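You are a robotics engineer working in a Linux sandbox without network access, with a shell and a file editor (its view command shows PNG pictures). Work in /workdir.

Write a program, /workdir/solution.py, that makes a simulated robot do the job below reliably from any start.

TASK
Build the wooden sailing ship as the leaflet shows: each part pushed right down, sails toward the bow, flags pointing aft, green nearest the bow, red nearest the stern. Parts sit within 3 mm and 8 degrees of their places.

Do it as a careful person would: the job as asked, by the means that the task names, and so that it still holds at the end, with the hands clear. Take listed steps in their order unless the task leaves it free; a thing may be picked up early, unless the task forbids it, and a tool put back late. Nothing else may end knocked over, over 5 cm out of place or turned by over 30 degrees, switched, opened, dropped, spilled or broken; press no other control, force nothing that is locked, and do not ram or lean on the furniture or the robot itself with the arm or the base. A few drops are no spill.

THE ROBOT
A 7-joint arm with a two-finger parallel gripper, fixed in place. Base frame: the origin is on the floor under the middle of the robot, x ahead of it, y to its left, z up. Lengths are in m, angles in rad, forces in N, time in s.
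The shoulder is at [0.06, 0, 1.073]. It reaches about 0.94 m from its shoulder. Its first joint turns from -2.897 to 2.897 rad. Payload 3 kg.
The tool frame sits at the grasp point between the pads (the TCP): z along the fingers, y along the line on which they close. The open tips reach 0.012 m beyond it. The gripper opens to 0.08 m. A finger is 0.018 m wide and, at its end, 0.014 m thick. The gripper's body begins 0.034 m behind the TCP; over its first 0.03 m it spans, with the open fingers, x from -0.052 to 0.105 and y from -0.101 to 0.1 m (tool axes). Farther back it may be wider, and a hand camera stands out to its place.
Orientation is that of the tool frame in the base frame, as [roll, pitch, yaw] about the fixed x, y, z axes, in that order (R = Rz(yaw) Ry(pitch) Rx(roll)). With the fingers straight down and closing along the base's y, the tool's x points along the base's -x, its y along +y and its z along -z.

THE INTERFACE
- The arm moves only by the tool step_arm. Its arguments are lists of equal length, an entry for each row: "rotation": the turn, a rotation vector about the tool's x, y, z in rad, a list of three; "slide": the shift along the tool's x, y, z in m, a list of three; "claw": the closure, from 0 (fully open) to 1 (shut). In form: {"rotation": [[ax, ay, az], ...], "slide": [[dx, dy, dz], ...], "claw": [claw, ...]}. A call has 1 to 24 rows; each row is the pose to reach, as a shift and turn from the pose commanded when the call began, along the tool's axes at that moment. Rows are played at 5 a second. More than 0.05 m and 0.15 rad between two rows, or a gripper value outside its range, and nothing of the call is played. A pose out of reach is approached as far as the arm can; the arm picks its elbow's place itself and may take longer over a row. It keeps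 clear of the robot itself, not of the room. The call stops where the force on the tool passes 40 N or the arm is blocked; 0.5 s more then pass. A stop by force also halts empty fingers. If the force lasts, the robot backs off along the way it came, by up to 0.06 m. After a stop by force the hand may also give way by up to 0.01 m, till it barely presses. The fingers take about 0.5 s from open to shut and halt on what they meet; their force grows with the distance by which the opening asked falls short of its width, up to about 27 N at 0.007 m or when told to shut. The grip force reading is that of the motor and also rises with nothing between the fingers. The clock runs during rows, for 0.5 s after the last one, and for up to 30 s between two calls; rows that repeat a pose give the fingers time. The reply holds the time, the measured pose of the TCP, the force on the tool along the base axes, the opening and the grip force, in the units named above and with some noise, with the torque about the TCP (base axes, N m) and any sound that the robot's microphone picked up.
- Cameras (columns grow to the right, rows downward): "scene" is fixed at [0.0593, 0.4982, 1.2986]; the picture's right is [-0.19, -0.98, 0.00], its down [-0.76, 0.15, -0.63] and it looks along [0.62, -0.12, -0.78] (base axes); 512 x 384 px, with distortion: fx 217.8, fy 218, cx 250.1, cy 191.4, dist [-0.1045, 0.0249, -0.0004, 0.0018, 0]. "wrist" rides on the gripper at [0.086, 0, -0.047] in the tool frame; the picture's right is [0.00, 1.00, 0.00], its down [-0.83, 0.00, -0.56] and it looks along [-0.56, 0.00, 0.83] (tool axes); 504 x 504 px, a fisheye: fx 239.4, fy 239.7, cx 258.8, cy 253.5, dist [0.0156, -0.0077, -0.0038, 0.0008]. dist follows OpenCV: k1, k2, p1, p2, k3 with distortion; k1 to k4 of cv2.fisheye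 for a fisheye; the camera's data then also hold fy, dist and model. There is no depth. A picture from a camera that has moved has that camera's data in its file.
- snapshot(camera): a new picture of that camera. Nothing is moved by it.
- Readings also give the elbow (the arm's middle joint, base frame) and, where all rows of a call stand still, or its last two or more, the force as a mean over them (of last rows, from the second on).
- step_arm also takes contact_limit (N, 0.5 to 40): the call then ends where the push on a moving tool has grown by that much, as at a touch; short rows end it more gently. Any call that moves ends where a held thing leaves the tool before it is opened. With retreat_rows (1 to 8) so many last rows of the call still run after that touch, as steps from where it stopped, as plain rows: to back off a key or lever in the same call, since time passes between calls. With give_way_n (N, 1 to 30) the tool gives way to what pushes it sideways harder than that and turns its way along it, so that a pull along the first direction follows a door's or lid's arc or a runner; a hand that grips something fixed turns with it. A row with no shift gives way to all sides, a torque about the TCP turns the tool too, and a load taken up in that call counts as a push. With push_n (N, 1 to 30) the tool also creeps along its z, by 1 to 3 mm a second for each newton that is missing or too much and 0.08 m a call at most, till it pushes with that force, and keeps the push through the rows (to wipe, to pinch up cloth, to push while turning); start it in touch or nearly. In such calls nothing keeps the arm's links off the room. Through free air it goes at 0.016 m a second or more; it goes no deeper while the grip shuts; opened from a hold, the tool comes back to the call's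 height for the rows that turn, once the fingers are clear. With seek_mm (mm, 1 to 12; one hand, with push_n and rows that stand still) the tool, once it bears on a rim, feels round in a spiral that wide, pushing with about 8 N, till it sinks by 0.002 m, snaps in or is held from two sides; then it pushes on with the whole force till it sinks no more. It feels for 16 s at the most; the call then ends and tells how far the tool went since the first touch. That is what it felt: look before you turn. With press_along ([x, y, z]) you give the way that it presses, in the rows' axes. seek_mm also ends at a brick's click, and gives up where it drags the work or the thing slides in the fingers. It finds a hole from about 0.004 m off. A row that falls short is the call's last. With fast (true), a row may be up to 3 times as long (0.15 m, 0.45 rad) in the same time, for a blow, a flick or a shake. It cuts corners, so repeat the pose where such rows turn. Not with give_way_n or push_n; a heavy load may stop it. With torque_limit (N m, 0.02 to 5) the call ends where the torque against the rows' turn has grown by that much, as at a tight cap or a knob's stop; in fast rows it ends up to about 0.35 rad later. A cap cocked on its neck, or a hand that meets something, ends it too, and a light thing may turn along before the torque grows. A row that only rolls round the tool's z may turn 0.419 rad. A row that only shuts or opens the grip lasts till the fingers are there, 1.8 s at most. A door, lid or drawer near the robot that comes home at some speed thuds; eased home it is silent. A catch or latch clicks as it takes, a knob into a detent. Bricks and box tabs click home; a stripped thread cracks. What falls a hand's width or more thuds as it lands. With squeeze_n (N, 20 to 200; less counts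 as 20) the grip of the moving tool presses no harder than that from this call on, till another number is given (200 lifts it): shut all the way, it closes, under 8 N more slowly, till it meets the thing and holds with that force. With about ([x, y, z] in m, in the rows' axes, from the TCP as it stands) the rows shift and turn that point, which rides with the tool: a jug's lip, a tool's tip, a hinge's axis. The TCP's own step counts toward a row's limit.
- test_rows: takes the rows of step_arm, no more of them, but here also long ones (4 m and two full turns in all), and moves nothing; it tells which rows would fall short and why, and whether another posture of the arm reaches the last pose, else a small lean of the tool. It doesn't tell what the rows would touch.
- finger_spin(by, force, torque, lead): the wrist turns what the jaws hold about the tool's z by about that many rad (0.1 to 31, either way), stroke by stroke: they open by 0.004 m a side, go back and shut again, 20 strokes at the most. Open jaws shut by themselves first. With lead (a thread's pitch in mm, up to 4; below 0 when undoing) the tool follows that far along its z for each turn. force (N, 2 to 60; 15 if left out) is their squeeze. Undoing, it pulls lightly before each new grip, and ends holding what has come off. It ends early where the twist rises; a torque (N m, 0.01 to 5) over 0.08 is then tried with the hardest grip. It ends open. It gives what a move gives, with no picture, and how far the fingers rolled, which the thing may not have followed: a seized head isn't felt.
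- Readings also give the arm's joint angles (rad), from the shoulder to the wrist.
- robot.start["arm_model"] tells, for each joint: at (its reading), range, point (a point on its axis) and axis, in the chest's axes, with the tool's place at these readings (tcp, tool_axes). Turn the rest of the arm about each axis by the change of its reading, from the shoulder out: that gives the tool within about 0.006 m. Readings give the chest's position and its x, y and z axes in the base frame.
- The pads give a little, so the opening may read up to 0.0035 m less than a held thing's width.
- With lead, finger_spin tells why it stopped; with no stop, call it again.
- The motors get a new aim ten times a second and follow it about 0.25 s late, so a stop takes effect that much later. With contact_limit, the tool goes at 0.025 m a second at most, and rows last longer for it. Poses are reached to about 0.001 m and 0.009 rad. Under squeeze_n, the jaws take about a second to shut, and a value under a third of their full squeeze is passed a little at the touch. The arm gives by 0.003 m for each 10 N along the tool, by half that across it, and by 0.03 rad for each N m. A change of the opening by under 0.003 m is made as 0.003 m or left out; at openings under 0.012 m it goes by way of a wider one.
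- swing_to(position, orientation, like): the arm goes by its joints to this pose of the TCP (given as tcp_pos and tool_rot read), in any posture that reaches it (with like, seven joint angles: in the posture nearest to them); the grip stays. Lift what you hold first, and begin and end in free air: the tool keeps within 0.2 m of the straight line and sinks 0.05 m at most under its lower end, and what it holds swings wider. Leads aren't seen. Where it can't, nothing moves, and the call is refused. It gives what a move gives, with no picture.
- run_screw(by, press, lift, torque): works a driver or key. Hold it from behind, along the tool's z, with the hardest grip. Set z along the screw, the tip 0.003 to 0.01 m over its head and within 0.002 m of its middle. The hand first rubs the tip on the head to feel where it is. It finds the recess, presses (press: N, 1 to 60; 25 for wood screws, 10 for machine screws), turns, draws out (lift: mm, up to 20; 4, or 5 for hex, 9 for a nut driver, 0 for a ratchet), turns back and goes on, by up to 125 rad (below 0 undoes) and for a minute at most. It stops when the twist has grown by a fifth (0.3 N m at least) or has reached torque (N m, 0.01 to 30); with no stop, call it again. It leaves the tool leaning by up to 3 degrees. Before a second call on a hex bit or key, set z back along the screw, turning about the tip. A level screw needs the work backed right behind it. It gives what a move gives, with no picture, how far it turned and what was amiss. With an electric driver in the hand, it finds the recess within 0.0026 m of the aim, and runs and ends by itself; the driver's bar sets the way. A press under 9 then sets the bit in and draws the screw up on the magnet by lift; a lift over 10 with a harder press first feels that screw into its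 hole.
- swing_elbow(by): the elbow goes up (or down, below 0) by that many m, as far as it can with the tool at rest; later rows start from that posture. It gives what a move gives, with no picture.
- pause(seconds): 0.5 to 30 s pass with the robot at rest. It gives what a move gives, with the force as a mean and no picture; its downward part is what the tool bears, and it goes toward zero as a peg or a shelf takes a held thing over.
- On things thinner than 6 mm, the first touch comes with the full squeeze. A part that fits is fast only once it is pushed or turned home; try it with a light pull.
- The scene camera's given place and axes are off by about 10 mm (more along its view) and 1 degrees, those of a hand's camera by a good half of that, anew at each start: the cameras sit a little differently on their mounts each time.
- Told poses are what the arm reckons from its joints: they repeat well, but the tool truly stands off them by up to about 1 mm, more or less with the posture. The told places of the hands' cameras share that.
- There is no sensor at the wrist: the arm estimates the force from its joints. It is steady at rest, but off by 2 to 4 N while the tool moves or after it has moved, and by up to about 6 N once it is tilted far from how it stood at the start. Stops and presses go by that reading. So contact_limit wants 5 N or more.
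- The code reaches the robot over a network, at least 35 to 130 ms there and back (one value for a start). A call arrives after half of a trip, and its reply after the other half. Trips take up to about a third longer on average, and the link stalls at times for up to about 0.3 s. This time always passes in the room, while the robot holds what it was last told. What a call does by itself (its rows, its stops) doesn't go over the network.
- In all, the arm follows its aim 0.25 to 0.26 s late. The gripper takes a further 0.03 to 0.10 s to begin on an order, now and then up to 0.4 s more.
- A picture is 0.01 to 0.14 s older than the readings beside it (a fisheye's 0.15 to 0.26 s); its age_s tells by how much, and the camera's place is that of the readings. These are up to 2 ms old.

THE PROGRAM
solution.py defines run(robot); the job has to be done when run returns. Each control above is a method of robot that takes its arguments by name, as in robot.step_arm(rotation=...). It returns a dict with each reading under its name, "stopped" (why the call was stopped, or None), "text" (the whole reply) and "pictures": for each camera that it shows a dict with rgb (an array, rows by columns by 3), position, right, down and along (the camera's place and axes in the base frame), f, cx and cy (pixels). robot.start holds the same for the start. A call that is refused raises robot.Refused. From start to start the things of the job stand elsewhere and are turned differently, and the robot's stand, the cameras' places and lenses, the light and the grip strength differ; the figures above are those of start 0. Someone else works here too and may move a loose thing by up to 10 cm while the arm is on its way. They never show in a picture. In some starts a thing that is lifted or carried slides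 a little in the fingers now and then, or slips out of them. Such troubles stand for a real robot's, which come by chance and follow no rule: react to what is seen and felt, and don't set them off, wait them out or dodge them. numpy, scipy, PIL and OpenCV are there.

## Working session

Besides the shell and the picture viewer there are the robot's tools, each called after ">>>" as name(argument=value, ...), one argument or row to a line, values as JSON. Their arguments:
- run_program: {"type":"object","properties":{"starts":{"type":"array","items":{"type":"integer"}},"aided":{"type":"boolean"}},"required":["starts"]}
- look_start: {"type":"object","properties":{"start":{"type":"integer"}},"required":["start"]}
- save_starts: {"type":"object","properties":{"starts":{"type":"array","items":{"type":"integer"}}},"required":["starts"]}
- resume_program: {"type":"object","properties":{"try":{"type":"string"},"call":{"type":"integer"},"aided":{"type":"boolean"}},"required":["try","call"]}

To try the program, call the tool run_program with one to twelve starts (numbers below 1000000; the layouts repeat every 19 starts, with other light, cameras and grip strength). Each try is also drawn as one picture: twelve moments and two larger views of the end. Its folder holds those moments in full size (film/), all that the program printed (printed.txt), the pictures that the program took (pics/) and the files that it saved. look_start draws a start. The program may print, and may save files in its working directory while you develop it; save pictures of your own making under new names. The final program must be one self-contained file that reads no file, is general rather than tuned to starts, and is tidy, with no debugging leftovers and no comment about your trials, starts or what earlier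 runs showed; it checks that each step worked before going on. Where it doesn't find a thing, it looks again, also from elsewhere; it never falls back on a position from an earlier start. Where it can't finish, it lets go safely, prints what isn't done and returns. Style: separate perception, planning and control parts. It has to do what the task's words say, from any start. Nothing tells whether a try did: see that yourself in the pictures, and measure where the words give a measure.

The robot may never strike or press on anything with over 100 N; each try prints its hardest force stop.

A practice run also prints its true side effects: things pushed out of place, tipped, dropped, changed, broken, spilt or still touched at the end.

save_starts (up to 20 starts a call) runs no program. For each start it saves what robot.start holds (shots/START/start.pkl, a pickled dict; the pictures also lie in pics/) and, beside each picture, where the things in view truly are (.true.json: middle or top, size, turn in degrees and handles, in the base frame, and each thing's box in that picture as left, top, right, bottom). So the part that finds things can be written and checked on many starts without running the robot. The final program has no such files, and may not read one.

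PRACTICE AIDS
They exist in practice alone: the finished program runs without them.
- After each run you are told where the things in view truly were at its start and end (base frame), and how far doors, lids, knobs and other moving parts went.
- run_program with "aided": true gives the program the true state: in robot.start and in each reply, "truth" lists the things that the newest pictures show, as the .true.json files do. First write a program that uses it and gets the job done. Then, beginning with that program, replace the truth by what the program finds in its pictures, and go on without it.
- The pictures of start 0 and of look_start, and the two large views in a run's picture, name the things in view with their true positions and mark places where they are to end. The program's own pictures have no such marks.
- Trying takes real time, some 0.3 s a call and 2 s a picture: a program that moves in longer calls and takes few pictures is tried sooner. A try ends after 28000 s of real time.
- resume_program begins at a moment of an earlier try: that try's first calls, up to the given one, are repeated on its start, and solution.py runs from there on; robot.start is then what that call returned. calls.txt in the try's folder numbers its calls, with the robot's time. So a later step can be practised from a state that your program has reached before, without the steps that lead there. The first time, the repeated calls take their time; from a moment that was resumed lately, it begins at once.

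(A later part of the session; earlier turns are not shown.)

```bash
cd /workdir; cat src/l_job.py
```

```text
# =============================================================================
# Control: the job
# =============================================================================

class Builder:
    ABOVE = 35 * MM  # how far over a part the hand has a last look
    MISSES = np.array([(0, 0), (0, 0), (1, 0), (-1, 0), (2, 0), (-2, 0), (0, 1), (0, -1)]) * 1.2 * MM

    def __init__(self, robot):
        self.arm, self.scene, kin = Arm(robot), Scene(), Kinematics(robot.start)
        self.scout, self.planner = Scout(self.arm, kin, self.scene), Planner(kin, self.scene)
        self.prepared, self.uncovered, self.hunts = set(), [], 0

    def empty_seats(self):
        """The empty seats of the leaflet's first step that is not done."""
        return next(filter(None, ([seat for seat in seats if seat not in self.scene.seated] for seats in STEPS)), [])

    def build(self):
        scout = self.scout
        if not resume(self):  #DBG
          scout.survey()
        for _ in range(110):
            try:
                checkpoint(self)  #DBG
                if scout.hold:
                    self.lay_down()
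                elif scout.suspects:
                    scout.search_suspects()
                elif self.empty_seats():
                    self.advance(self.empty_seats())
                elif self.inspect():
                    return
            except Trouble as trouble:
                log("TROUBLE", trouble)  #DBG
                self.recover()
        raise Stuck("too much went wrong")

    def advance(self, seats):
        """Makes one move toward filling the seats."""
        self.scene.caution = 1.0
        move = NO_MOVE if seats[0] in self.prepared else self.planner.precaution(seats)
        if not move.thing:
            self.prepared.update(seats)
            move = self.planner.move_toward(seats)
        if move.thing:
            self.make(move)
        else:
            self.hunt()

    def hunt(self):
        """Looks for a part that is lacking: under a fallen sail, or else all over the bench."""
        self.hunts += 1
        if self.hunts > 6:
            raise Stuck("a part could not be found or taken")
        fallen = [thing for thing in self.scene.loose if thing.kind in SAILS and thing.pose[2, 2] < 0.98 and thing not in self.uncovered]
        move = self.planner.next_move([(thing, None) for thing in fallen]) if fallen and self.hunts > 1 else NO_MOVE
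        if move.thing:
            self.scout.suspects.append(move.thing.middle)
            self.make(move)
        else:
            self.scene.failures.clear()
            self.scout.search_everywhere()

    def inspect(self):
        """Looks the finished ship over; tells whether all its parts are in their places."""
        views = self.scout.around(self.scene.hull.middle, 0.3)
        self.scout.follow_ship(views)
        self.scout.audit_seats(views)
        return not self.empty_seats()

    def recover(self):
        arm, scout = self.arm, self.scout
        if scout.hold and not arm.loaded:
            scout.hold = None
            scout.suspects.append(arm.tool[:3, 3])

    def leave(self):
        """Puts down what the hand still holds and takes the hand away."""
        with contextlib.suppress(Trouble, Stuck):
            if self.scout.hold:
                self.lay_down()
        with contextlib.suppress(Trouble):
            self.scout.travel(self.scout.camera_at(0.42 * level(heading(self.arm.tool[:3, 3])) + 1.13 * EZ, heading(self.arm.tool[:3, 3]), 68 * DEG))

    def make(self, move):
        log("MOVE", desc(move.thing), "->", move.seat and move.seat.name, "direct" if move.direct else "", "%.1f" % move.cost, "w%.0f tilt %.0f" % (move.stance.width / MM, np.arccos(min(1, -move.stance.tool[2, 2])) / DEG))  #DBG
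        with self.attempt(move.stance):
            stance, views = self.approach(move)
            if stance is None:
                return
            if stance.width == 0:
                return self.tip(move.thing, stance)
            self.take(move.thing, stance, views)
        hold = self.scout.hold
        for _ in range(4):
            stance = move.seat and hold.square and self.planner.seat_site(move.seat, hold.grasp).stance(0)
            if not stance or not (move.direct or stance.cost < MOVE_COST):
                break
            with self.attempt(stance):
                if self.insert(move.seat, stance):
                    return
        self.lay_down(move.seat)

    @contextlib.contextmanager
    def attempt(self, stance):
        """Notes the stance if things go wrong in it, so that another is chosen next time."""
        try:
            yield
        except Trouble:
            self.scene.failures.append(stance.tool)
            raise

    def approach(self, move):
        """Looks at the part from above. Returns the stance for it as it truly lies, None if the move is off, and the views."""
        thing, scout = move.thing, self.scout
        self.arm.set_opening(self.arm.FULL_OPENING)
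        views = scout.both_sides(shifted(move.stance.tool, move.stance.way + 2 * self.ABOVE * EZ))
        if not views:
            raise Trouble("the part is out of reach")
        seen = refitted(thing, views, self.scene.things, scout.rng)
        log("  seen %.2f" % seen.merit, show(inverse(thing.pose) @ seen.pose), off_truth(seen))  #DBG
        if seen.merit < 0.3:
            scout.lose(thing)
            return None, views
        before, thing.pose = thing.pose, squared(thing.kind, seen.pose)
        apart, angle = gap(before, thing.pose)
        if not scout.audit(views, thing.middle) or apart > 6 * MM or angle > 12 * DEG:
            return None, views
        stance = self.planner.pick_site(thing, grasps=move.stance.grasp).stance(0)
        return (stance if stance and stance.cost < move.stance.cost + 1.5 else None), views

    def come_down(self, stance, goal):
        """Brings the hand over a pose near the stance, and down to it."""
        arm, kin = self.arm, self.scout.kin
        if not self.scout.travel(goal):
            raise Trouble("the place is out of reach")
        if self.scene.obstacles().link_room(kin.links(kin.solve([stance.tool], arm.joints, steps=8)[0]))[0] < -0.1:
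            raise Trouble("the arm would touch something")
        if not arm.loaded:
            arm.set_opening(stance.width and stance.width + 2 * PAD_GAP)
        arm.creep(goal)

    def way_out(self, stance):
        return stance.way if stance.way.any() else self.ABOVE * EZ

    def withdraw(self, stance):
        self.arm.move(shifted(self.arm.tool, self.way_out(stance)), self.arm.GENTLE)

    def look_again(self, thing, views):
        """Adds a view of the part to the others and refines its pose; tells whether it is still there."""
        scout = self.scout
        views.append(self.arm.look())
        if scout.clear_views(thing, views[-1:], 0.5) and scout.sighting(thing, views[-1:]).merit < 0.15:
            scout.lose(thing)
            return False
        seen = refitted(thing, views, self.scene.things)
        log("  again %.2f" % seen.merit, show(inverse(thing.pose) @ seen.pose))  #DBG
        if gap(seen.pose, thing.pose)[0] < 3 * MM:
            thing.pose = squared(thing.kind, seen.pose)
        return True

    def take(self, thing, stance, views):
        arm, scene, scout = self.arm, self.scene, self.scout
        self.come_down(stance, shifted(stance.tool, self.way_out(stance)))
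        if not self.look_again(thing, views):
            raise Trouble("the part is gone")
        goal = thing.pose @ stance.grasp.poses[0]
        arrived = arm.feel([goal], 8) or gap(arm.tool, goal)[0] < 2 * MM
        if arrived:
            arm.move(goal)
            arrived = self.look_again(thing, views)
        if arrived:
            arm.shut()
        if not arrived or arm.empty:
            log("  miss", arrived, arm.opening, show(inverse(goal) @ arm.tool), arm.joints)  #DBG
            arm.open(stance.width + 2 * PAD_GAP)
            self.withdraw(stance)
            raise Trouble("the fingers missed the part")
        scene.remove(thing)
        scout.hold, arm.loaded = Hold(thing, views[-1]), True
        scout.hold.pinch(arm.look(), scene.things)
        arm.move(shifted(arm.tool, 0.02 * EZ), arm.SLOW)
        arm.move(shifted(arm.tool, 0.02 * EZ), arm.GENTLE)
        view = arm.look()
        if abs(arm.opening - scout.hold.opening) > MM:
            scout.hold.pinch(view, scene.things)
        scout.hold.follow(view)
        log("  held %.2f" % scout.hold.merits[-1], "square" if scout.hold.square else "askew", show(scout.hold.at @ stance.grasp.poses[0]), off_truth(scout.hold.body(arm.tool)))  #DBG

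    def tip(self, sail, stance):
        """Tips over a sail that lies badly, with the shut fingers."""
        fallen, paths = tipping_push(sail)
        path = min(paths, key=lambda path: gap(path[0], stance.tool)[1])
        self.come_down(stance, path[0])
        self.arm.feel(path[1:], 9)
        log("  tipped", show(inverse(path[-1]) @ self.arm.tool), self.arm.reply["force"])  #DBG
        self.scene.failures.append(stance.tool)
        self.withdraw(stance)
        sail.pose = fallen
        self.confirm(sail)

    def confirm(self, thing):
        """Looks whether a part has come to rest where it should."""
        scout = self.scout
        views = scout.both_sides(shifted(self.arm.tool, self.ABOVE * EZ))
        seen = refitted(thing, views, self.scene.things, scout.rng)
        log("  laid", desc(seen), "%.2f" % seen.merit, show(inverse(thing.pose) @ seen.pose), off_truth(seen))  #DBG
        if seen.merit < 0.5:
            scout.lose(thing)
        else:
            thing.pose = squared(thing.kind, seen.pose)

    def lay_down(self, seat=None):
        arm, scene, scout = self.arm, self.scene, self.scout
        hold = scout.hold
        for last_try in (False, False, True):
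            stance, rest = self.planner.lay_down(hold.kind, hold.grasp, seat)
            if stance is None:
                raise Stuck("there is no room to put a part down")
            scout.travel(shifted(stance.tool, self.ABOVE * EZ))
            if not scout.audit([scout.look()], rest[:3, 3]):
                scout.search_suspects()
            elif last_try or self.as_planned(stance):
                break
        with self.attempt(stance):
            self.come_down(stance, shifted(stance.tool, 0.015 * EZ))
        arm.feel([shifted(stance.tool, -0.5 * MM * EZ)], 5)
        self.let_go(stance)
        thing = Thing(hold.kind, rest)
        scene.add([thing])
        self.uncovered.append(thing)
        self.confirm(thing)

    def as_planned(self, stance):
        """Whether the part is still held as it was when the stance was planned."""
        apart, angle = gap(stance.grasp.poses[0], inverse(self.scout.hold.at))
        return apart < 1.5 * MM and angle < 3 * DEG

    def let_go(self, stance):
        self.arm.open(self.scout.hold.opening + 2 * PAD_GAP)
        self.scout.hold = None
        self.withdraw(stance)

    def seat_goal(self, seat, place, views):
        """The tool's pose with the held part right down at its place in the hull's frame, going by what the seat is on."""
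        scene = self.scene
        base = scene.seated.get(seat.base, scene.hull)
        seen = Thing(base.kind, base.pose)
        spread = (1.5 * MM, 1.5 * MM, MM, 0.005, 0.005, 0.005) if seat.base else (MM, MM, 0.5 * MM, 0.001, 0.001, 0.01)
        support = fit(seen, views, neighbours(base, self.scout.screens(views[-1], base)), (4, 3, 2), spread)
        log("  base %.2f" % support, show(inverse(base.pose) @ seen.pose), "held %.2f" % self.scout.hold.merits[-1], off_truth(self.scout.hold.body(self.arm.tool)))  #DBG
        return (seen.pose @ inverse(base.pose) if support > 0.25 else np.eye(4)) @ scene.hull.pose @ place @ inverse(self.scout.hold.at)

    def insert(self, seat, stance):
        """Puts the held part into the seat. Returns False if things have changed so that it needs another stance."""
        arm, scene, scout = self.arm, self.scene, self.scout
        place = min(seat.poses, key=lambda T: gap(scene.hull.pose @ T, stance.part)[1])
        views = scout.both_sides(shifted(stance.tool, (seat.depth + self.ABOVE) * EZ))
        if not views or not scout.follow_ship(views) or not self.as_planned(stance):
            return False
        goal = self.seat_goal(seat, place, views)
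        if max(scout.hold.merits[-3:]) < 0.35:
            raise Trouble("it is not clear how the part is held")
        self.come_down(stance, shifted(goal, (seat.depth + 0.009) * EZ))
        sideways = unit(stance.tool[:3, 1] * (1, 1, 0))
        for miss in self.MISSES:
            view = scout.look()
            if not self.as_planned(stance):
                return False
            goal = self.seat_goal(seat, place, views + [view])
            if self.press(shifted(goal, miss[0] * np.cross(sideways, EZ) + miss[1] * sideways), seat.depth):
                break
            arm.move(shifted(goal, (seat.depth + 0.012) * EZ), arm.GENTLE)
        else:
            raise Trouble("the part does not go in")
        part = Thing(seat.kind, scene.hull.pose @ place)
        scene.fill(seat, part)
        self.hunts = 0
        self.let_go(stance)
        views = scout.both_sides(shifted(arm.tool, self.ABOVE * EZ))
        log("  SEATED", seat.name)  #DBG
        if views and scout.follow_ship(views) and not scout.sits(part, views):
            scout.suspects.append(part.middle)
        return True

    def press(self, goal, depth):
        """Lowers the part, and once it has entered pushes it right down; tells whether it went there."""
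        arm, aim = self.arm, self.arm.corrected(goal)
        for height, gain in ((6.5, 0.8), (4.5, 0.5), (2.5, 0.33)):
            arm.follow([shifted(aim, (depth + height * MM) * EZ)], arm.STEADY)
            aim = between(aim, arm.corrected(goal), gain)
            DEV["hover"] = DEV.get("hover", []) + [((arm.tool @ self.scout.hold.at - goal @ self.scout.hold.at)[:2, 3] / MM).round(1)]  #DBG
        for force in (6, 14):
            arm.play(arm.rows([shifted(aim, -(2 + force / 2) * MM * EZ)], arm.SLOW), contact_limit=force)
            aim, short = arm.corrected(goal), arm.tool[2, 3] - goal[2, 3]
            log("  press", force, "short %.1f" % (short / MM), *DEV.pop("hover", []), ((arm.tool @ self.scout.hold.at - goal @ self.scout.hold.at)[:2, 3] / MM).round(1), arm.reply["force"])  #DBG
            if short < -(1 + force / 2) * MM:
                raise Trouble("the part has passed its seat")
            if short > depth - 3 * MM:
                break
        arm.ease_off()
        return short < 3 * MM


def run(robot):
    builder = Builder(robot)
    try:
        builder.build()
    except Stuck as reason:
        print(f"Stopped, as {reason}.")
    finally:  #DBG
        checkpoint(builder)  #DBG
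    builder.leave()
    undone = [seat.name for seats in STEPS for seat in seats if seat not in builder.scene.seated]
    print("Not fitted: " + ", ".join(undone) if undone else "The ship is built.")
```

```bash
cd /workdir; cat src/k_look.py src/e3_track.py
```

```text
# =============================================================================
# Control: going places and looking
# =============================================================================

class Scout:
    """Takes the hand over the things on the bench, and keeps the scene up to date with what the camera shows."""

    def __init__(self, arm, kin, scene):
        self.arm, self.kin, self.scene = arm, kin, scene
        self.rng = np.random.default_rng(0)
        self.hold = None
        self.suspects = []  # places near which a thing has gone missing

    def travel(self, goal):
        """Takes the hand to the goal, or as near above it as is safe; tells whether that is within reach."""
        arm, obstacles = self.arm, self.scene.obstacles(more=self.scene.as_seated(self.scene.ever_filled))
        for last_try in (False, True):
            poses = route(self.kin, obstacles, arm.aim, arm.joints, goal, self.hold and self.hold.body())
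            if poses is None:
                return False
            if gap(poses[0], arm.aim)[0] > 2 * MM:
                arm.move(poses[0])
            if last_try or self.kin.elbow_sag(arm.joints) > 0.02:
                log("  elbow", arm.joints)  #DBG
                arm.raise_elbow()
            try:
                arm.follow(poses, arm.FAST)
                return True
            except FellShort:
                if last_try:
                    return False

    def look(self):
        view = self.arm.look()
        if self.hold:
            self.hold.follow(view)
        return view

    def tour(self, goals):
        return [self.look() for goal in goals if self.travel(goal)]

    def camera_at(self, eye, yaw, dip):
        """The tool's pose in which the camera is at the eye and looks toward yaw, down by dip."""
        along, right = level(yaw) * np.cos(dip) - EZ * np.sin(dip), level(yaw + np.pi / 2)
        return pose(np.array([right, np.cross(along, right), along]).T, eye) @ inverse(self.arm.mount)

    def within_reach(self, eye, reach=0.68):
        outward = (eye - self.kin.shoulder) * (1, 1, 0)
        return eye - unit(outward) * max(0, np.linalg.norm(outward) - reach)

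    def both_sides(self, tool):
        """Views from either side of a pose of the tool, or from the pose itself where those are out of reach."""
        side = 0.04 * unit(tool[:3, 1] * (1, 1, 0))
        side *= np.sign((self.arm.tool[:3, 3] - tool[:3, 3]) @ side) or 1
        views = self.tour([shifted(tool, side), shifted(tool, -side)])
        return views if len(views) == 2 else views + self.tour([tool])

    def around(self, centre, height=0.21):
        """Views of a place from all sides."""
        yaw = heading(centre - self.kin.shoulder)
        places = [(-0.14, 0), (-0.05, 0.12), (0.08, 0.08), (0, 0), (0.08, -0.08), (-0.05, -0.12)]
        eyes = [self.within_reach((*centre[:2], BENCH_Z + height) + turn(EZ * yaw) @ (x, y, 0), 0.72) for x, y in places]
        return self.tour(self.camera_at(eye, yaw, np.clip(np.arctan2(height, (centre - eye) @ level(yaw)), 56 * DEG, 80 * DEG)) for eye in eyes)

    def overview(self, angles):
        """Views from high above, in these directions from the robot."""
        angles = sorted(angles, reverse=heading(self.arm.tool[:3, 3]) > np.mean(angles))
        return self.tour(self.camera_at(0.42 * level(angle) + 1.13 * EZ, angle, 68 * DEG) for angle in angles)

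    def find_ship(self):
        """Finds the bench and the hull, and from the hull how the camera sits on the hand."""
        scene = self.scene
        for angles in ((0, 40, 80), (100, 60, 20, -20), (-40, 10, 50, 120)):
            views = self.overview(np.multiply(angles, DEG))
            scene.bench = find_bench(views, self.rng)
            scene.hull = find_hull(views, scene.bench, self.rng)
            if scene.hull:
                along, across, _ = apply(inverse(scene.bench), scene.hull.pose[:3, 3])
                scene.fixtures = [Thing(LEAFLET, scene.bench @ pose(None, (along + x, across + 0.11, 0))) for x in (-0.2, 0.2)]
                View.mount_error = np.eye(4)
                support = calibrate_on(scene.hull, self.tour(self.hull_viewpoints()), self.rng)
                log("hull %.2f" % support, show(scene.hull.pose), show(View.mount_error))  #DBG
                if support > 0.6:
                    return
        raise Stuck("the hull was not found")

    def hull_viewpoints(self):
        for yaw, dip, x in ((-90, 65, -0.03), (-45, 75, 0.02), (0, 56, -0.03), (0, 80, 0.04), (45, 75, -0.07), (90, 65, 0), (135, 60, 0), (180, 55, 0)):
            yaw, dip = heading(self.scene.bench[:3, 1]) + yaw * DEG, dip * DEG
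            eye = apply(self.scene.hull.pose, (x, 0, 0.076)) - 0.19 * (level(yaw) * np.cos(dip) - EZ * np.sin(dip))
            yield self.camera_at(eye, yaw, dip)

    def sweep(self, shift=0.0):
        """Views of the whole work place, in three rows along the bench."""
        bench = self.scene.bench
        middle, facing = apply(inverse(bench), self.scene.hull.middle)[0], heading(bench[:3, 1])
        places = middle + shift + np.linspace(0.48, -0.48, 7) * (np.sign(apply(inverse(bench), self.arm.tool[:3, 3])[0] - middle) or 1)
        goals = []
        for across, height, dip in ((0.26, 0.28, 66), (0.11, 0.28, 66), (-0.04, 0.23, 56)):
            for eye in (self.within_reach(apply(bench, (along, across, height))) for along in places):
                goals.append(self.camera_at(eye, facing + np.clip(heading(eye) - facing, -0.5, 0.5) / 2, dip * DEG))
            places = places[::-1]
        return self.tour(goals)

    def survey(self):
        """Finds everything on the bench."""
        scene = self.scene
        self.find_ship()
        views = self.sweep()
        self.follow_ship(nearest_views(views, scene.hull.middle, 4))
        leaflet = find_leaflet(views, scene.bench, scene.hull, self.rng)
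        scene.fixtures = [leaflet] if leaflet else scene.fixtures
        volume = self.discover(views, apply(scene.bench, (apply(inverse(scene.bench), scene.hull.middle)[0], 0.26, 0)), (0.66, 0.33))
        scene.clutter = find_clutter(volume, scene.things)

    def discover(self, views, centre, reach, on_deck=False):
        """Looks for the things that are lacking, so far to either side of the centre, along and across the bench."""
        scene = self.scene
        middle = apply(inverse(scene.bench), centre)[:2]
        low, high = np.maximum(middle - reach, (-9, -0.066)), np.maximum(middle + reach, (-9, 0.1))
        volume = Volume(scene.bench, (*low, 0), (*high, 0.3 if on_deck else 0.15), views, [] if on_deck else scene.ship)
        for thing in scene.things:
            volume.erase(thing)
        found = find_things(volume, scene.lacking(), views, scene.things, self.rng)
        for thing in found:
            if thing.kind in PARTS:
                thing.pose = squared(thing.kind, refitted(thing, nearest_views(views, thing.middle, 6), scene.things + found).pose)
        scene.add(found)
        log("found", [desc(t) for t in found] if len(found) < 5 else len(found), "lacking", [k.name for k in scene.lacking()])  #DBG
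        return volume

    def search(self, centre):
        """Looks round a place for what has been moved or has fallen."""
        log("search", centre)  #DBG
        views = self.around(centre)
        self.audit(views, centre)
        if np.linalg.norm((self.scene.hull.middle - centre)[:2]) < 0.3 and self.follow_ship(views):
            self.audit_seats(views)
        self.suspects = [place for place in self.suspects if np.linalg.norm((place - centre)[:2]) > 0.06]
        for on_deck in (False, True):
            if self.scene.lacking() and (not on_deck or self.scene.hull.clearance(np.array([[*centre[:2], BENCH_Z + 0.05]]))[0] < 0.12):
                self.discover(views, centre, (0.18, 0.18), on_deck)

    def search_suspects(self):
        for _ in range(len(self.suspects)):
            if self.suspects:
                self.search(self.suspects.pop())

    def search_everywhere(self):
        scene = self.scene
        views = self.sweep(self.rng.uniform(-0.08, 0.08))
        self.audit(views, scene.hull.middle, np.inf)
        self.follow_ship(nearest_views(views, scene.hull.middle, 4))
        self.audit_seats(views)
        self.discover(views, apply(scene.bench, (apply(inverse(scene.bench), scene.hull.middle)[0], 0.26, 0)), (0.7, 0.33))

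    def lose(self, thing):
        self.scene.remove(thing)
        self.suspects.append(thing.middle)

    def screens(self, view, thing):
        """Whatever may hide the thing in the view."""
        return [other for other in self.scene.things if other is not thing] + ([self.hold.body(view.tool)] if self.hold else [])

    def clear_views(self, thing, views, share=0.7):
        return [view for view in nearest_views(views, thing.middle, 4) if np.linalg.norm(view.eye - thing.middle) < 0.33
                and share_in_view(thing, view, neighbours(thing, self.screens(view, thing), 0.12)) > share]

    def sighting(self, thing, views, spread=(2 * MM,) * 3 + (0.05,) * 3, reaches=(5, 3, 2)):
        """The thing as the views show it near where it is believed to be."""
        return settle(Thing(thing.kind, thing.pose), views, self.screens(views[-1], thing), reaches, spread)

    def audit(self, views, centre, reach=0.22):
        """Checks that the things near a place are still where they were; tells whether they all are."""
        present = np.linalg.norm((self.scene.hull.middle - centre)[:2]) > reach + 0.1 or self.follow_ship(views, False)
        for thing in self.scene.loose + self.scene.fixtures:
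            if thing.kind is not LEAFLET and np.linalg.norm((thing.middle - centre)[:2]) < reach and (clear := self.clear_views(thing, views)):
                merit = self.sighting(thing, clear).merit
                if merit < 0.35: log("  audit", desc(thing), "%.2f" % merit, len(clear), "%.2f" % np.linalg.norm(clear[0].eye - thing.middle))  #DBG
                if merit < 0.15:
                    self.lose(thing)
                    present = False
        return present

    def sits(self, part, views):
        """Whether the views agree with a part of the ship being in its place."""
        seen = self.sighting(part, views)
        apart, angle = gap(seen.pose, part.pose)
        log("  sits", desc(part), "%.2f" % seen.merit, len(views), show(inverse(part.pose) @ seen.pose), off_truth(part))  #DBG
        return seen.merit > 0.13 and (seen.merit < 0.5 or apart < 7 * MM and angle < 12 * DEG)

    def audit_seats(self, views):
        """Checks which seats are filled, as far as the views show them. What bears a part that sits must sit too."""
        scene, bearing, seats = self.scene, set(), list(itertools.chain(*STEPS))
        for seat in filter(scene.seated.get, seats[::-1]):
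            part = scene.seated[seat]
            clear = [] if seat in bearing else self.clear_views(part, views)
            if seat in bearing or len(clear) > 1 and self.sits(part, clear):
                bearing.add(seat.base)
            elif len(clear) > 1:
                log("UNSEAT", seat.name)  #DBG
                scene.unseat(seat)
                self.suspects.append(part.middle)
        for seat in seats:
            if seat not in scene.seated and scene.lacking()[seat.kind] and (seat.base is None or seat.base in scene.seated):
                for part in (Thing(seat.kind, scene.hull.pose @ T) for T in seat.poses):
                    least = 0.35 if seat in scene.ever_filled else 0.55
                    if (clear := self.clear_views(part, views, 0.4)) and self.sighting(part, clear).merit > least and self.sits(part, clear):
                        scene.fill(seat, part)
                        break

    def follow_ship(self, views, closely=True):
        """Tells whether the ship is still where it was, and finds it anew if not. Close views also refine its pose."""
        scene = self.scene
        views = [view for view in views if share_in_view(scene.hull, view, []) > 0.4]
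        if not views:
            return True
        hull = self.sighting(scene.hull, views, (2 * MM,) * 3 + (0.02,) * 3)
        apart, angle = gap(hull.pose, scene.hull.pose)
        if hull.merit < 0.45 or apart > 2 * MM: log("  hull %.2f" % hull.merit, closely, show(inverse(scene.hull.pose) @ hull.pose))  #DBG
        if hull.merit < 0.3 or apart > 6 * MM:
            return self.find_ship_again()
        if closely:
            scene.move_ship(hull.pose)
        return True

    def find_ship_again(self):
        """Looks for the ship from high above; tells whether it has stayed where it was."""
        scene, before = self.scene, self.scene.hull.pose
        views = self.overview(heading(scene.hull.middle) + np.array([-25, 0, 25]) * DEG)
        rough = find_hull(views, scene.bench, self.rng, before)
        tried = []
        for start in [before] + [rough.pose] * bool(rough):
            for _ in range(2):
                scene.move_ship(start)
                tried.append(self.sighting(scene.hull, views, (0.01,) * 3 + (0.05,) * 3, (8, 5, 3, 2)))
                start = tried[-1].pose
        hull = max(tried, key=lambda thing: thing.merit)
        log("  hull again", ["%.2f" % t.merit for t in tried], show(inverse(before) @ hull.pose))  #DBG
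        scene.move_ship(hull.pose if hull.merit > 0.35 else before)
        if hull.merit <= 0.35:
            raise Trouble("the hull is not to be seen")
        apart, angle = gap(hull.pose, before)
        return apart < 6 * MM and angle < 2 * DEG


# =============================================================================
# Perception: keeping track of things that are known
# =============================================================================

def share_in_view(body, view, others):
    points = body.skin[:80]
    shown = view.shows(points)
    for other in others:
        shown &= ~other.hides(view.eye, points)
    return shown.mean()


def at_rest(thing):
    """The nearest pose in which the part can stay on the bench or in a rack, or None if there is none near."""
    slots = {place[2] for rack in RACKS for kind, place in rack.slots if kind is thing.kind}
    rests = [T for T, _ in thing.kind.rests] + [pose(None, EZ * height * MM) for height in slots]
    poses = [come_to_rest(thing.kind, thing.pose, rest) for rest in rests]
    misfits = [max(apart / (5 * MM), angle / (9 * DEG)) for apart, angle in (gap(at, thing.pose) for at in poses)]
    return poses[np.argmin(misfits)] if min(misfits) < 1 else None


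def refitted(thing, views, others, rng=None):
    """The part as the views show it, at rest if that fits them. With rng, other turns and places nearby are tried too."""
    others = [other for other in others if other is not thing]
    best = settle(Thing(thing.kind, thing.pose), views, others, spread=(3 * MM,) * 3 + (0.08,) * 3)
    if rng:
        variant = best_variant(thing, views, others, rng, 2 if best.merit > 0.55 else 12)
        best = variant if variant.merit > best.merit + 0.03 else best
    if (rest := at_rest(best)) is not None:
        resting = settle(Thing(thing.kind, rest), views, others, (3, 2), (2 * MM, 2 * MM, 0.5 * MM, 0.003, 0.003, 0.1))
        best = resting if resting.merit > best.merit - 0.05 else best
    return best


class Hold:
    """A part between the pads; at is its pose in the tool's frame.

    One picture hardly tells how far away a part is. Its outline is therefore traced while its pose is known,
    and later pictures are only compared with that.
    """

    def __init__(self, thing, view):
        self.kind, self.opening, self.at = thing.kind, view.opening, inverse(view.tool) @ thing.pose
        self.merits, self.sure = [], False
        self.trace(view)

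    @property
    def grasp(self):
        return Grasps([inverse(self.at)], [self.opening + 0.5 * MM], [0.0])

    @property
    def square(self):
        """Whether the part is known to lie flat between the pads."""
        return self.sure and any(gap(at, self.at)[1] < 4 * DEG for at in self.pinched(self.kind.pinches))

    def body(self, tool=np.eye(4)):
        return Thing(self.kind, tool @ self.at)

    def pinched(self, pinches):
        """The poses that the part takes if the pads come to lie flat on one of the pinches."""
        for block, axis in blocks(pinches):
            side, middle = self.at[:3, axis] * np.sign(self.at[1, axis]), block.mean(1)
            if side[1] > 0.6 and abs(np.ptp(block[axis]) - self.opening - 0.5 * MM) < 2.5 * MM:
                flat = nudged(self.at, np.r_[0, 0, 0, turn_vector(aligning(side, EY))], apply(self.at, middle))
                yield shifted(flat, -EY * apply(flat, middle))

    def trace(self, view):
        body = self.body(view.tool)
        match = EdgeMatch(view, body, [], 2)
        world, gradient, offset, weight = match.terms(1.2)
        plain = weight > 0.4 * match.weight
        world += gradient * (offset / np.sum(gradient ** 2, 1))[:, None]
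        self.points, self.tangents = apply(inverse(body.pose), world[plain]), match.tangents[plain]

    def traced_edges(self, view, body, _):
        shown = view.shows(apply(body.pose, self.points))
        return self.points[shown], self.tangents[shown]

    def tracked(self, at, view, spread, frame, reaches=(3, 2)):
        """The part with its traced outline fitted to the view, beginning at this pose between the pads."""
        thing = Thing(self.kind, view.tool @ at)
        thing.merit = fit(thing, [view], [], reaches, spread, view.tool @ frame, self.traced_edges)
        return thing

    def pinch(self, view, others):
        """Finds how the part came to lie as the fingers shut."""
        self.opening = view.opening
        flat = list(self.pinched(self.kind.pinches))
        seen = [self.tracked(at, view, (0.7 * MM, 0.5 * MM, 0.7 * MM, 0.003, 0.02, 0.003), np.eye(4))
                for at in flat if gap(at, self.at)[1] < 8 * DEG]
        if not seen or seen[0].merit < 0.45:
            seen = [settle(Thing(self.kind, view.tool @ at), [view], others, spread=(MM, MM, MM, 0.05, 0.05, 0.1), frame=view.tool)
                    for at in (*flat, *self.pinched(self.kind.ends), self.at)]
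        best = max(seen, key=lambda thing: thing.merit)
        log("  pinch %.2f open %.1f" % (best.merit, self.opening / MM), len(seen), show(inverse(view.tool) @ best.pose @ inverse(self.at)))  #DBG
        self.at, self.sure = inverse(view.tool) @ best.pose, best.merit > 0.45
        self.trace(view)

    def follow(self, view):
        """Looks whether the part has slid or turned between the pads."""
        down = unit(-view.tool[2, :3] * (1, 0, 1))
        frame, spread = pose(aligning(EZ, down)), (0.5 * MM, 0.1 * MM, 3 * MM, 0.001, 0.1, 0.001)
        stayed = self.tracked(self.at, view, (1e-6,) * 6, frame, (2,))
        slid = self.tracked(self.at, view, spread, frame)
        if slid.merit < 0.7:
            step = 3 * MM / (self.kind.shape.radius + np.linalg.norm(self.body().middle))
            starts = [nudged(self.at, np.r_[down * way * MM, EY * angle], np.zeros(3))
                      for way in range(-6, 13, 3) for angle in np.r_[-np.arange(step, 0.4, step), np.arange(0, 0.4, step)]]
            tried = sorted((self.tracked(at, view, spread, frame, (4,)) for at in starts), key=lambda thing: -thing.merit)
            tried = [self.tracked(inverse(view.tool) @ thing.pose, view, spread, frame) for thing in tried[:4]]
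            slid = max(slid, *tried, key=lambda thing: thing.merit - 8 * gap(thing.pose, stayed.pose)[0] - 0.3 * gap(thing.pose, stayed.pose)[1])
        if slid.merit > max(1.3 * stayed.merit, 0.3) + 0.1:
            log("  SLID %.2f %.2f" % (stayed.merit, slid.merit), show(inverse(view.tool) @ slid.pose @ inverse(self.at)), off_truth(slid))  #DBG
            self.at = inverse(view.tool) @ slid.pose
        self.merits.append(max(stayed.merit, slid.merit))
```

```bash
cd /workdir; cat src/b2_parts.py src/b3_kinds.py src/f_kin.py
```

```text
# =============================================================================
# The kit and the hand (mm). A part's origin is the foot of its socket or tenon, its x points to the bow.
# =============================================================================

BENCH, PINE, TEAK, CLOTH, DARK, YELLOW, RED, GREEN, GREY = range(9)
BENCH_Z = 0.74
DECK = 70
CLOTH_X = 14.5 * MM  # where a sail's cloth bears when it lies on it
MAST_X = (100, 0, -95)
RAIL = [(-191.3, 35.1), (-150, 41.4), (-95, 46.3), (-20, 48.7), (50, 47.6), (100, 42.6), (140, 33.5), (170, 20), (202, 1.5)]


def stud(x, y, foot, top, material=TEAK):
    """The kit's square peg with its bevelled end."""
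    return peg(x, y, (8, 8, 5.7), (foot, top - 2, top), material)


def hole(x, width, z):
    return peg(x, 0, (width, width), (z - 0.05, z + 0.05), DARK, mark=True)


def hull_shape():
    deck = np.array(mirrored(RAIL, DECK)) * (0.995, 0.98, 1)
    plank = deck - 0.5 * EZ
    solids = [Solid([deck * (0.85, 0.4, 0.3), deck * (0.97, 0.93, 0.65), plank], DARK, outlined=False),
              Solid([plank, deck], PINE, outlined=False),
              box((-126, 136), 86, (0, 12), DARK, outlined=False),
              box((-110, 120), 30, (12, 25), DARK, outlined=False),
              rod((165, 0, 71.5), (245.5, 0, 97.7), 4, TEAK, 2.6)]
    solids += [stud(x, y, DECK, DECK + 8) for x, y in ((-170, 0), (-138, 0), (-58, 0), (-38, 0), (52, 24), (52, -24))]
    solids += [hole(x, 8.2, DECK) for x in MAST_X]
    rail = mirrored(RAIL, DECK + 1.4)
    return Shape(solids, 3 * MM, [rail + rail[:1]])


def cabin_shape():
    return Shape([box(56, 53.6, (0, 26.6), GREY), box(59.6, 57.5, (26.6, 30), TEAK), stud(12, 0, 30, 38)], 2 * MM)


def boat_shape():
    rim = np.array(mirrored([(-29.3, 0), (-20.7, 8.5), (-9, 11.3), (9, 11.3), (20.7, 8.5), (29.3, 0)], 17))
    well = rim * (0.84, 0.72, 1)
    thwarts = [box((x - 2.1, x + 2.1), 15.4, (17, 17.4), PINE, mark=True) for x in (-11, 0, 11)]
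    return Shape([Solid([rim * (0.8, 0.58, 0), rim - 1.5 * EZ, rim * (0.98, 0.95, 1)], TEAK),
                  Solid([well - 0.05 * EZ, well + 0.05 * EZ], GREY, mark=True, outlined=False), *thwarts])


def helm_shape():
    spokes = 9.5 * np.exp(1j * np.arange(9) * np.pi / 4)
    wheel = [rod((0, a.real, 25.4 + a.imag), (0, b.real, 25.4 + b.imag), 1.2, YELLOW, sides=4, outlined=False)
             for a, b in [*itertools.pairwise(spokes), *zip(1.26 * spokes[:4], 1.26 * spokes[4:8])]]
    rim = [(0, 10.5 * np.sin(a), 25.4 + 10.5 * np.cos(a)) for a in np.linspace(-2.4, 2.4, 13)]
    return Shape([box(15.7, 15.7, (0, 13.9), DARK), *wheel], MM, [rim])


def cannon_shape():
    return Shape([box(16.2, 21.5, (0, 11.6), DARK), rod((0, 10.4, 15.7), (0, -20, 17.8), 4.1, YELLOW, 3.5)], MM)


def mast_shape(length):
    collar = length - 26
    return Shape([peg(0, 0, (5.7, 8, 8), (0, 2, 14.5), TEAK), rod((0, 0, 14.5), (0, 0, 17), 7.6, DARK),
                  rod((0, 0, 17), (0, 0, collar - 4), 5.9, TEAK), rod((0, 0, collar - 4), (0, 0, collar), 7.6, DARK),
                  stud(0, 0, collar, length)])


def topmast_shape():
    return Shape([rod((0, 0, 0), (0, 0, 17.9), 13.6, DARK, sides=16), rod((0, 0, 17.9), (0, 0, 58), 5.4, TEAK),
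                  rod((0, 0, 58), (0, 0, 62), 7.4, DARK), stud(0, 0, 62, 87)])


def sail_shape(yard, head, foot, drop):
    def cloth(down, across):
        belly = (1 - across ** 2) * (20 * down - 16.8 * down ** 2)
        return 12.1 + 11.5 * down - 5.9 * down ** 2 + belly, across * (head + down * (foot - head)), 6 - down * (6 + drop)

    solids = [box((-16.9, 7.9), 17.8, (0, 12), TEAK), hole(0, 8.8, 12), hole(0, 8.8, 0),
              rod((11, -yard, 7), (11, yard, 7), 2.95, TEAK)]
    for (top, low), (left, right) in itertools.product(((0, 0.45), (0.45, 0.98)), ((-0.98, -0.4), (-0.4, 0.4), (0.4, 0.98))):
        patch = np.array([cloth(top, left), cloth(top, right), cloth(low, right), cloth(low, left)])
        solids.append(Solid([patch - 0.4 * EX, patch + 0.4 * EX], CLOTH, outlined=False))
    side = (0.08, 0.3, 0.55, 0.8)
    hem = [cloth(d, -1) for d in side] + [cloth(1, a) for a in np.linspace(-1, 1, 7)] + [cloth(d, 1) for d in side[::-1]]
    flat = [(13.5, y, z) for y in np.linspace(-foot, foot, 31) for z in np.linspace(-drop, 0, 11)]
    return Shape(solids, 2 * MM, [hem], flat)


def flag_shape(colour):
    pennant = Solid([[(-1, y, 19), (-1, y, 35.6), (-27.2, y, 27.5)] for y in (-0.4, 0.4)], colour)
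    return Shape([box(14.7, 14.7, (0, 15.7), colour), rod((0, 0, 15.7), (0, 0, 35.8), 1.6, GREY, sides=8), pennant], MM)


def sail_rack_shape(seat):
    posts = [box((x - 6.8, x + 6.8), 13.6, (11, seat), PINE) for x in (-55, 0, 55)]
    pins = [peg(x, 0, (7.2, 7.2, 5.2), (seat, seat + 8, seat + 10), PINE) for x in (-55, 0, 55)]
    return Shape([box((-80, 88), 59.5, (0, 11), PINE), *posts, *pins], 3 * MM)


def mast_rack_shape():
    return Shape([box(149.8, 49.7, (0, 21.5), PINE)], 3 * MM)


def leaflet_shape():
    """The leaflet with its stand; its origin is the middle of its foot, and it leans back along y."""
    return Shape([Solid([rectangle(-225, 225, -4, 180, 0), rectangle(-225, 225, 156, 180, 298)], GREY)], 10 * MM)


def finger_shape():
    """The finger on the tool's +y side; the face of its pad is at y = 0."""
    return Shape([box(17.8, (0, 13.6), (-8, 11), DARK),
                  Solid([rectangle(-9, 9, 7, 14, -6.5), rectangle(-10.5, 10.5, 15, 25.5, -23)], GREY),
                  box(21, (10, 25.5), (-36, -23), GREY)])


def palm_shape():
    """The gripper's body, its camera and the wrist's last link."""
    return Shape([Solid([rectangle(-21, 21, -102, 102, -34), rectangle(-32, 32, -104, 104, -108)], GREY),
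                  box((-53, -25), 38, (-82, -44), DARK), box((70, 106), 40, (-84, -60), DARK),
                  Solid([rectangle(70, 106, -20, 20, -60), rectangle(78, 97, -20, 20, -47)], DARK),
                  Solid([rectangle(74, 80, -8, 8, -62), rectangle(25, 80, -8, 8, -100)], DARK),
                  rod((0, 0, -108), (0, 0, -165), 46, GREY), box(66, (-95, 98), (-152, -108), GREY)], 10 * MM)


FINGER = finger_shape()
PALM = palm_shape()
PALM_FRONT = Shape(PALM.solids[:1], 20 * MM)


def fingers_at(tool, opening):
    return [Body(FINGER, tool @ pose(turn(EZ * side)) @ pose(None, EY * opening / 2)) for side in (0, np.pi)]




class Kind:
    """A kind of thing, of which the kit has count.

    alike: turns about its z, in degrees, after which it looks much the same.
    pinches: boxes whose faces the pads can hold, each with the axes along which they may close.
    ends: further such boxes, which do only to shift the part.
    slots: for what stays on the bench, the kinds that it holds and their places in mm.
    """

    def __init__(self, name, shape, count, alike=(), pinches=(), ends=(), slots=None):
        self.name, self.shape, self.count, self.alike = name, shape, count, alike
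        self.pinches, self.ends, self.slots = pinches, ends, slots
        self.centre = np.average(shape.skin_points, 0, np.where(shape.skin_materials == CLOTH, 0.09, 1))
        firm = np.concatenate([np.minimum(s.corners, (CLOTH_X, 1, 1)) if s.material == CLOTH else s.corners
                               for s in shape.solids if not s.mark])
        self.firm = firm[ConvexHull(firm).vertices]
        self.rests = self.resting_poses() if slots is None else [(np.eye(4), 1.0)]

    def resting_poses(self):
        """The poses in which it stays on a level top at z = 0, each with the tilt that would topple it."""
        rests = []
        for *outward, offset in ConvexHull(self.firm).equations:
            if all(T[2, :3] @ outward > -0.998 for T, _ in rests):
                T = pose(aligning(outward, -EZ), -offset * EZ)
                corners, (x, y, height) = apply(T, self.firm), apply(T, self.centre)
                support = ConvexHull(corners[corners[:, 2] < 0.7 * MM, :2], qhull_options="QJ")
                margin = -(support.equations @ (x, y, 1)).max()
                if margin > 0:
                    rests.append((shifted(T, (-x, -y, 0)), np.arctan2(margin, height)))
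        return rests


def yard_ends(head, yard):
    return [((8, 14), sorted((side * head, side * yard)), (4, 10), "xz") for side in (-1, 1)]


QUARTERS, ROUND = (90, 180, 270), (-30, 30)
HUB = [((-16.9, 7.9), 17.8, (0, 12), "y")]
CABIN = Kind("cabin", cabin_shape(), 1, QUARTERS, [(59.6, 57.5, (19, 30), "xy"), (56, 53.6, (0, 30), "z")])
BOAT = Kind("lifeboat", boat_shape(), 1, (), [(18, 22.6, (8, 17), "y")], [(58.6, 9, (8, 17), "x")])
HELM = Kind("helm", helm_shape(), 1, (90,), [(15.7, 15.7, (0, 13.9), "xy")], [(7, 24, (19, 31), "y"), (3, 18, (20, 35), "x")])
CANNON = Kind("cannon", cannon_shape(), 2, (180,), [(16.2, 21.5, (0, 11.6), "xy")], [(8, (-20, 10.7), (11, 21), "y"), (8, (-12, 10), (12, 19), "x")])
SHORT_MAST = Kind("short mast", mast_shape(112), 2, ROUND, [(8, 8, (86, 110), "xy")])
LONG_MAST = Kind("long mast", mast_shape(132), 1, ROUND, [(8, 8, (106, 130), "xy")])
LARGE_SAIL = Kind("large sail", sail_shape(63.8, 55, 61.8, 38.2), 3, (), HUB, yard_ends(55, 63.8))
TOPMAST = Kind("topmast", topmast_shape(), 3, ROUND, [(8, 8, (62, 85), "xy")])
SMALL_SAIL = Kind("small sail", sail_shape(47.8, 40.3, 45.4, 29.3), 3, (), HUB, yard_ends(40.3, 47.8))
FLAGS = [Kind(f"{name} flag", flag_shape(colour), 1, QUARTERS, [(14.7, 14.7, (0, 15.7), "xy")], [((-9, 2), 3.4, (21, 35), "y")])
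         for name, colour in (("green", GREEN), ("yellow", YELLOW), ("red", RED))]
PARTS = [CABIN, BOAT, HELM, CANNON, SHORT_MAST, LONG_MAST, LARGE_SAIL, TOPMAST, SMALL_SAIL, *FLAGS]
SAILS = [LARGE_SAIL, SMALL_SAIL]
HULL = Kind("hull", hull_shape(), 1, slots=[])
LEAFLET = Kind("leaflet", leaflet_shape(), 1, slots=[])
RACKS = [Kind("mast rack", mast_rack_shape(), 1, slots=[(k, (x, 0, 7)) for k in (SHORT_MAST, LONG_MAST) for x in (-50, 0, 50)]),
         *(Kind(f"rack of the {k.name}s", sail_rack_shape(seat), 1, (180,), slots=[(k, (x, 0, seat)) for x in (-55, 0, 55)])
           for k, seat in ((LARGE_SAIL, 58.9), (SMALL_SAIL, 48.9)))]
SIBLINGS = {a: b for pair in ((SHORT_MAST, LONG_MAST), SAILS, RACKS[1:]) for a, b in itertools.permutations(pair)}


class Thing(Body):
    """A thing of the kit, where it is believed to be."""

    def __init__(self, kind, at):
        super().__init__(kind.shape, at)
        self.kind, self.merit = kind, 0.0


class Seat:
    """A part's place on the hull or on the part in another seat (mm), and the turns (degrees) in which it may sit there.

    depth is the way that it slides from the first touch until it is right down.
    """

    def __init__(self, kind, where, place, turns, depth, base=None):
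        self.kind, self.name, self.depth, self.base = kind, f"{kind.name} {where}".strip(), depth * MM, base
        self.place = np.multiply(place, MM) + (base.place if base else 0)
        self.poses = [pose(turn(EZ * angle * DEG), self.place) for angle in turns]


def leaflet_steps():
    """The seats in the order of the leaflet's steps; within a step the order is free."""
    any_turn, stations = (0, *QUARTERS), ("at the bow", "in the middle", "at the stern")
    cabin = Seat(CABIN, "", (-154, 0, DECK), (0,), 8)
    masts = [Seat(kind, where, (x, 0, DECK - 15), any_turn, 15)
             for kind, where, x in zip((SHORT_MAST, LONG_MAST, SHORT_MAST), stations, MAST_X)]
    collars = [mast.kind.shape.size[2] / MM - 26 for mast in masts]
    topmasts = [Seat(TOPMAST, where, (0, 0, z + 12), any_turn, 14, mast) for where, z, mast in zip(stations, collars, masts)]
    return [[cabin],
            [Seat(BOAT, "", (-48, 0, DECK), (0, 180), 8), Seat(HELM, "", (12, 0, 30), (0, 180), 8, cabin)],
            [Seat(CANNON, "to starboard", (52, -24, DECK), (0,), 8), Seat(CANNON, "to port", (52, 24, DECK), (180,), 8)],
            masts,
            [Seat(LARGE_SAIL, where, (0, 0, z), (0,), 26, mast) for where, z, mast in zip(stations, collars, masts)],
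            topmasts,
            [Seat(SMALL_SAIL, where, (0, 0, 62), (0,), 25, topmast) for where, topmast in zip(stations, topmasts)],
            [Seat(flag, "", (0, 0, 74), (0,), 13, topmast) for flag, topmast in zip(FLAGS, topmasts)]]


STEPS = leaflet_steps()


# =============================================================================
# Planning: the arm's postures
# =============================================================================

class Kinematics:
    """Forward and inverse kinematics of the arm, for many poses at once."""

    def __init__(self, start):
        model = start["arm_model"]
        chest = pose(np.array(start["chest axes"]).T, start["chest position"])
        self.zero = np.array(model["at"])
        self.low, self.high = np.array(model["range"]).T
        self.low[3] = max(self.low[3], 0.55)  # the elbow is straight a little below this
        self.points = apply(chest, model["point"])
        self.axes = unit(np.array(model["axis"]) @ chest[:3, :3].T)
        axes = Rotation.from_matrix(np.array(model["tool_axes"]).T).as_matrix()
        self.tool = chest @ pose(axes, model["tcp"])
        self.shoulder = self.points[0]

    def forward(self, joints):
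        """Tool poses, and the points and axes of the joints, for rows of joint angles."""
        count = len(joints)
        R, t = np.tile(np.eye(3), (count, 1, 1)), np.zeros((count, 3))
        points, axes = np.empty((count, 7, 3)), np.empty((count, 7, 3))
        for j in range(7):
            points[:, j], axes[:, j] = R @ self.points[j] + t, R @ self.axes[j]
            K = np.cross(np.eye(3), self.axes[j])
            angle = (joints[:, j] - self.zero[j])[:, None, None]
            R = R @ (np.eye(3) + np.sin(angle) * K + (1 - np.cos(angle)) * (K @ K))
            t = points[:, j] - R @ self.points[j]
        tools = np.tile(np.eye(4), (count, 1, 1))
        tools[:, :3, :3], tools[:, :3, 3] = R @ self.tool[:3, :3], R @ self.tool[:3, 3] + t
        return tools, points, axes

    def links(self, joints):
        """Middles of balls that cover the wrist and the forearm, which bulges out along the sixth joint's axis."""
        _, points, axes = self.forward(joints)
        elbow, wrist, last = points[:, 3], points[:, 4], points[:, 6]
        forearm = [wrist + share * (elbow - wrist) + bulge * axes[:, 5]
                   for share, bulge in ((0, 0), (0, 0.065), (0.17, 0.055), (0.34, 0.045), (0.52, 0.015), (0.7, 0), (0.9, 0))]
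        return np.stack([last, (last + wrist) / 2, *forearm], 1)

    def strain(self, joints):
        """A cost for postures near the ends of the joints' ranges or with the arm stretched."""
        spare = np.minimum(joints - self.low, self.high - joints)
        return np.sum(np.clip(1 - spare / 0.35, 0, 1) ** 2, 1) * 2

    def elbow_sag(self, joints):
        """How much lower the elbow is than in the natural posture for the same pose of the tool."""
        natural = self.solve(self.forward(joints[None])[0], joints)[0][0]
        elbows = self.forward(np.array([natural, joints]))[1][:, 3, 2]
        return elbows[0] - elbows[1]

    def natural(self, targets):
        """A rough elbow-up posture for each target."""
        wrist = targets[:, :3, 3] - 0.2 * targets[:, :3, 2] - self.shoulder
        azimuth = np.arctan2(wrist[:, 1], wrist[:, 0])
        joints = np.tile([0.0, 0.3, 0.0, 1.8, 0.0, 1.2, 0.0], (len(targets), 1))
        R = targets[:, :3, :3]
        yaw = np.arctan2(-R[:, 1, 0] - R[:, 0, 1], R[:, 1, 1] - R[:, 0, 0])
        middle = (self.low[6] + self.high[6]) / 2
        joints[:, 0] = azimuth
        joints[:, 6] = (azimuth - yaw - middle + np.pi) % (2 * np.pi) - np.pi + middle
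        return joints

    def solve(self, targets, seeds=None, margin=0.1, steps=32):
        """Joint angles for the targets, and whether each is reached with that margin to the joints' ends."""
        targets = np.asarray(targets)
        rest = self.natural(targets)
        low, high = self.low + margin, self.high - margin
        q = np.clip(rest if seeds is None else np.broadcast_to(seeds, rest.shape), low, high)
        for step in range(steps + 1):
            tools, points, axes = self.forward(q)
            spin = turn_vector(targets[:, :3, :3] @ tools[:, :3, :3].transpose(0, 2, 1))
            error = np.concatenate([targets[:, :3, 3] - tools[:, :3, 3], 0.3 * spin], 1)
            if step == steps:
                break
            J = np.concatenate([np.cross(axes, tools[:, None, :3, 3] - points), 0.3 * axes], 2).transpose(0, 2, 1)
            wish = np.zeros_like(q)
            if step < steps - 10:
                wish[:, 2] = -0.2 * q[:, 2]
                wish += np.maximum(low + 0.3 - q, 0) * 0.4 - np.maximum(q - high + 0.3, 0) * 0.4
            free = np.ones_like(q)
            for _ in range(2):
                Jf = J * free[:, None]
                rhs = error - (Jf @ wish[..., None])[..., 0]
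                gain = np.linalg.solve(Jf @ Jf.transpose(0, 2, 1) + 3e-4 * np.eye(6), rhs[..., None])
                move = (Jf.transpose(0, 2, 1) @ gain)[..., 0] + wish * free
                free = free * ~(((q <= low) & (move < 0)) | ((q >= high) & (move > 0)))
            move *= np.minimum(1, 0.4 / (np.abs(move).max(1, keepdims=True) + 1e-9))
            q = np.clip(q + move, low, high)
        return q, np.linalg.norm(error, axis=1) < 1.5 * MM
```

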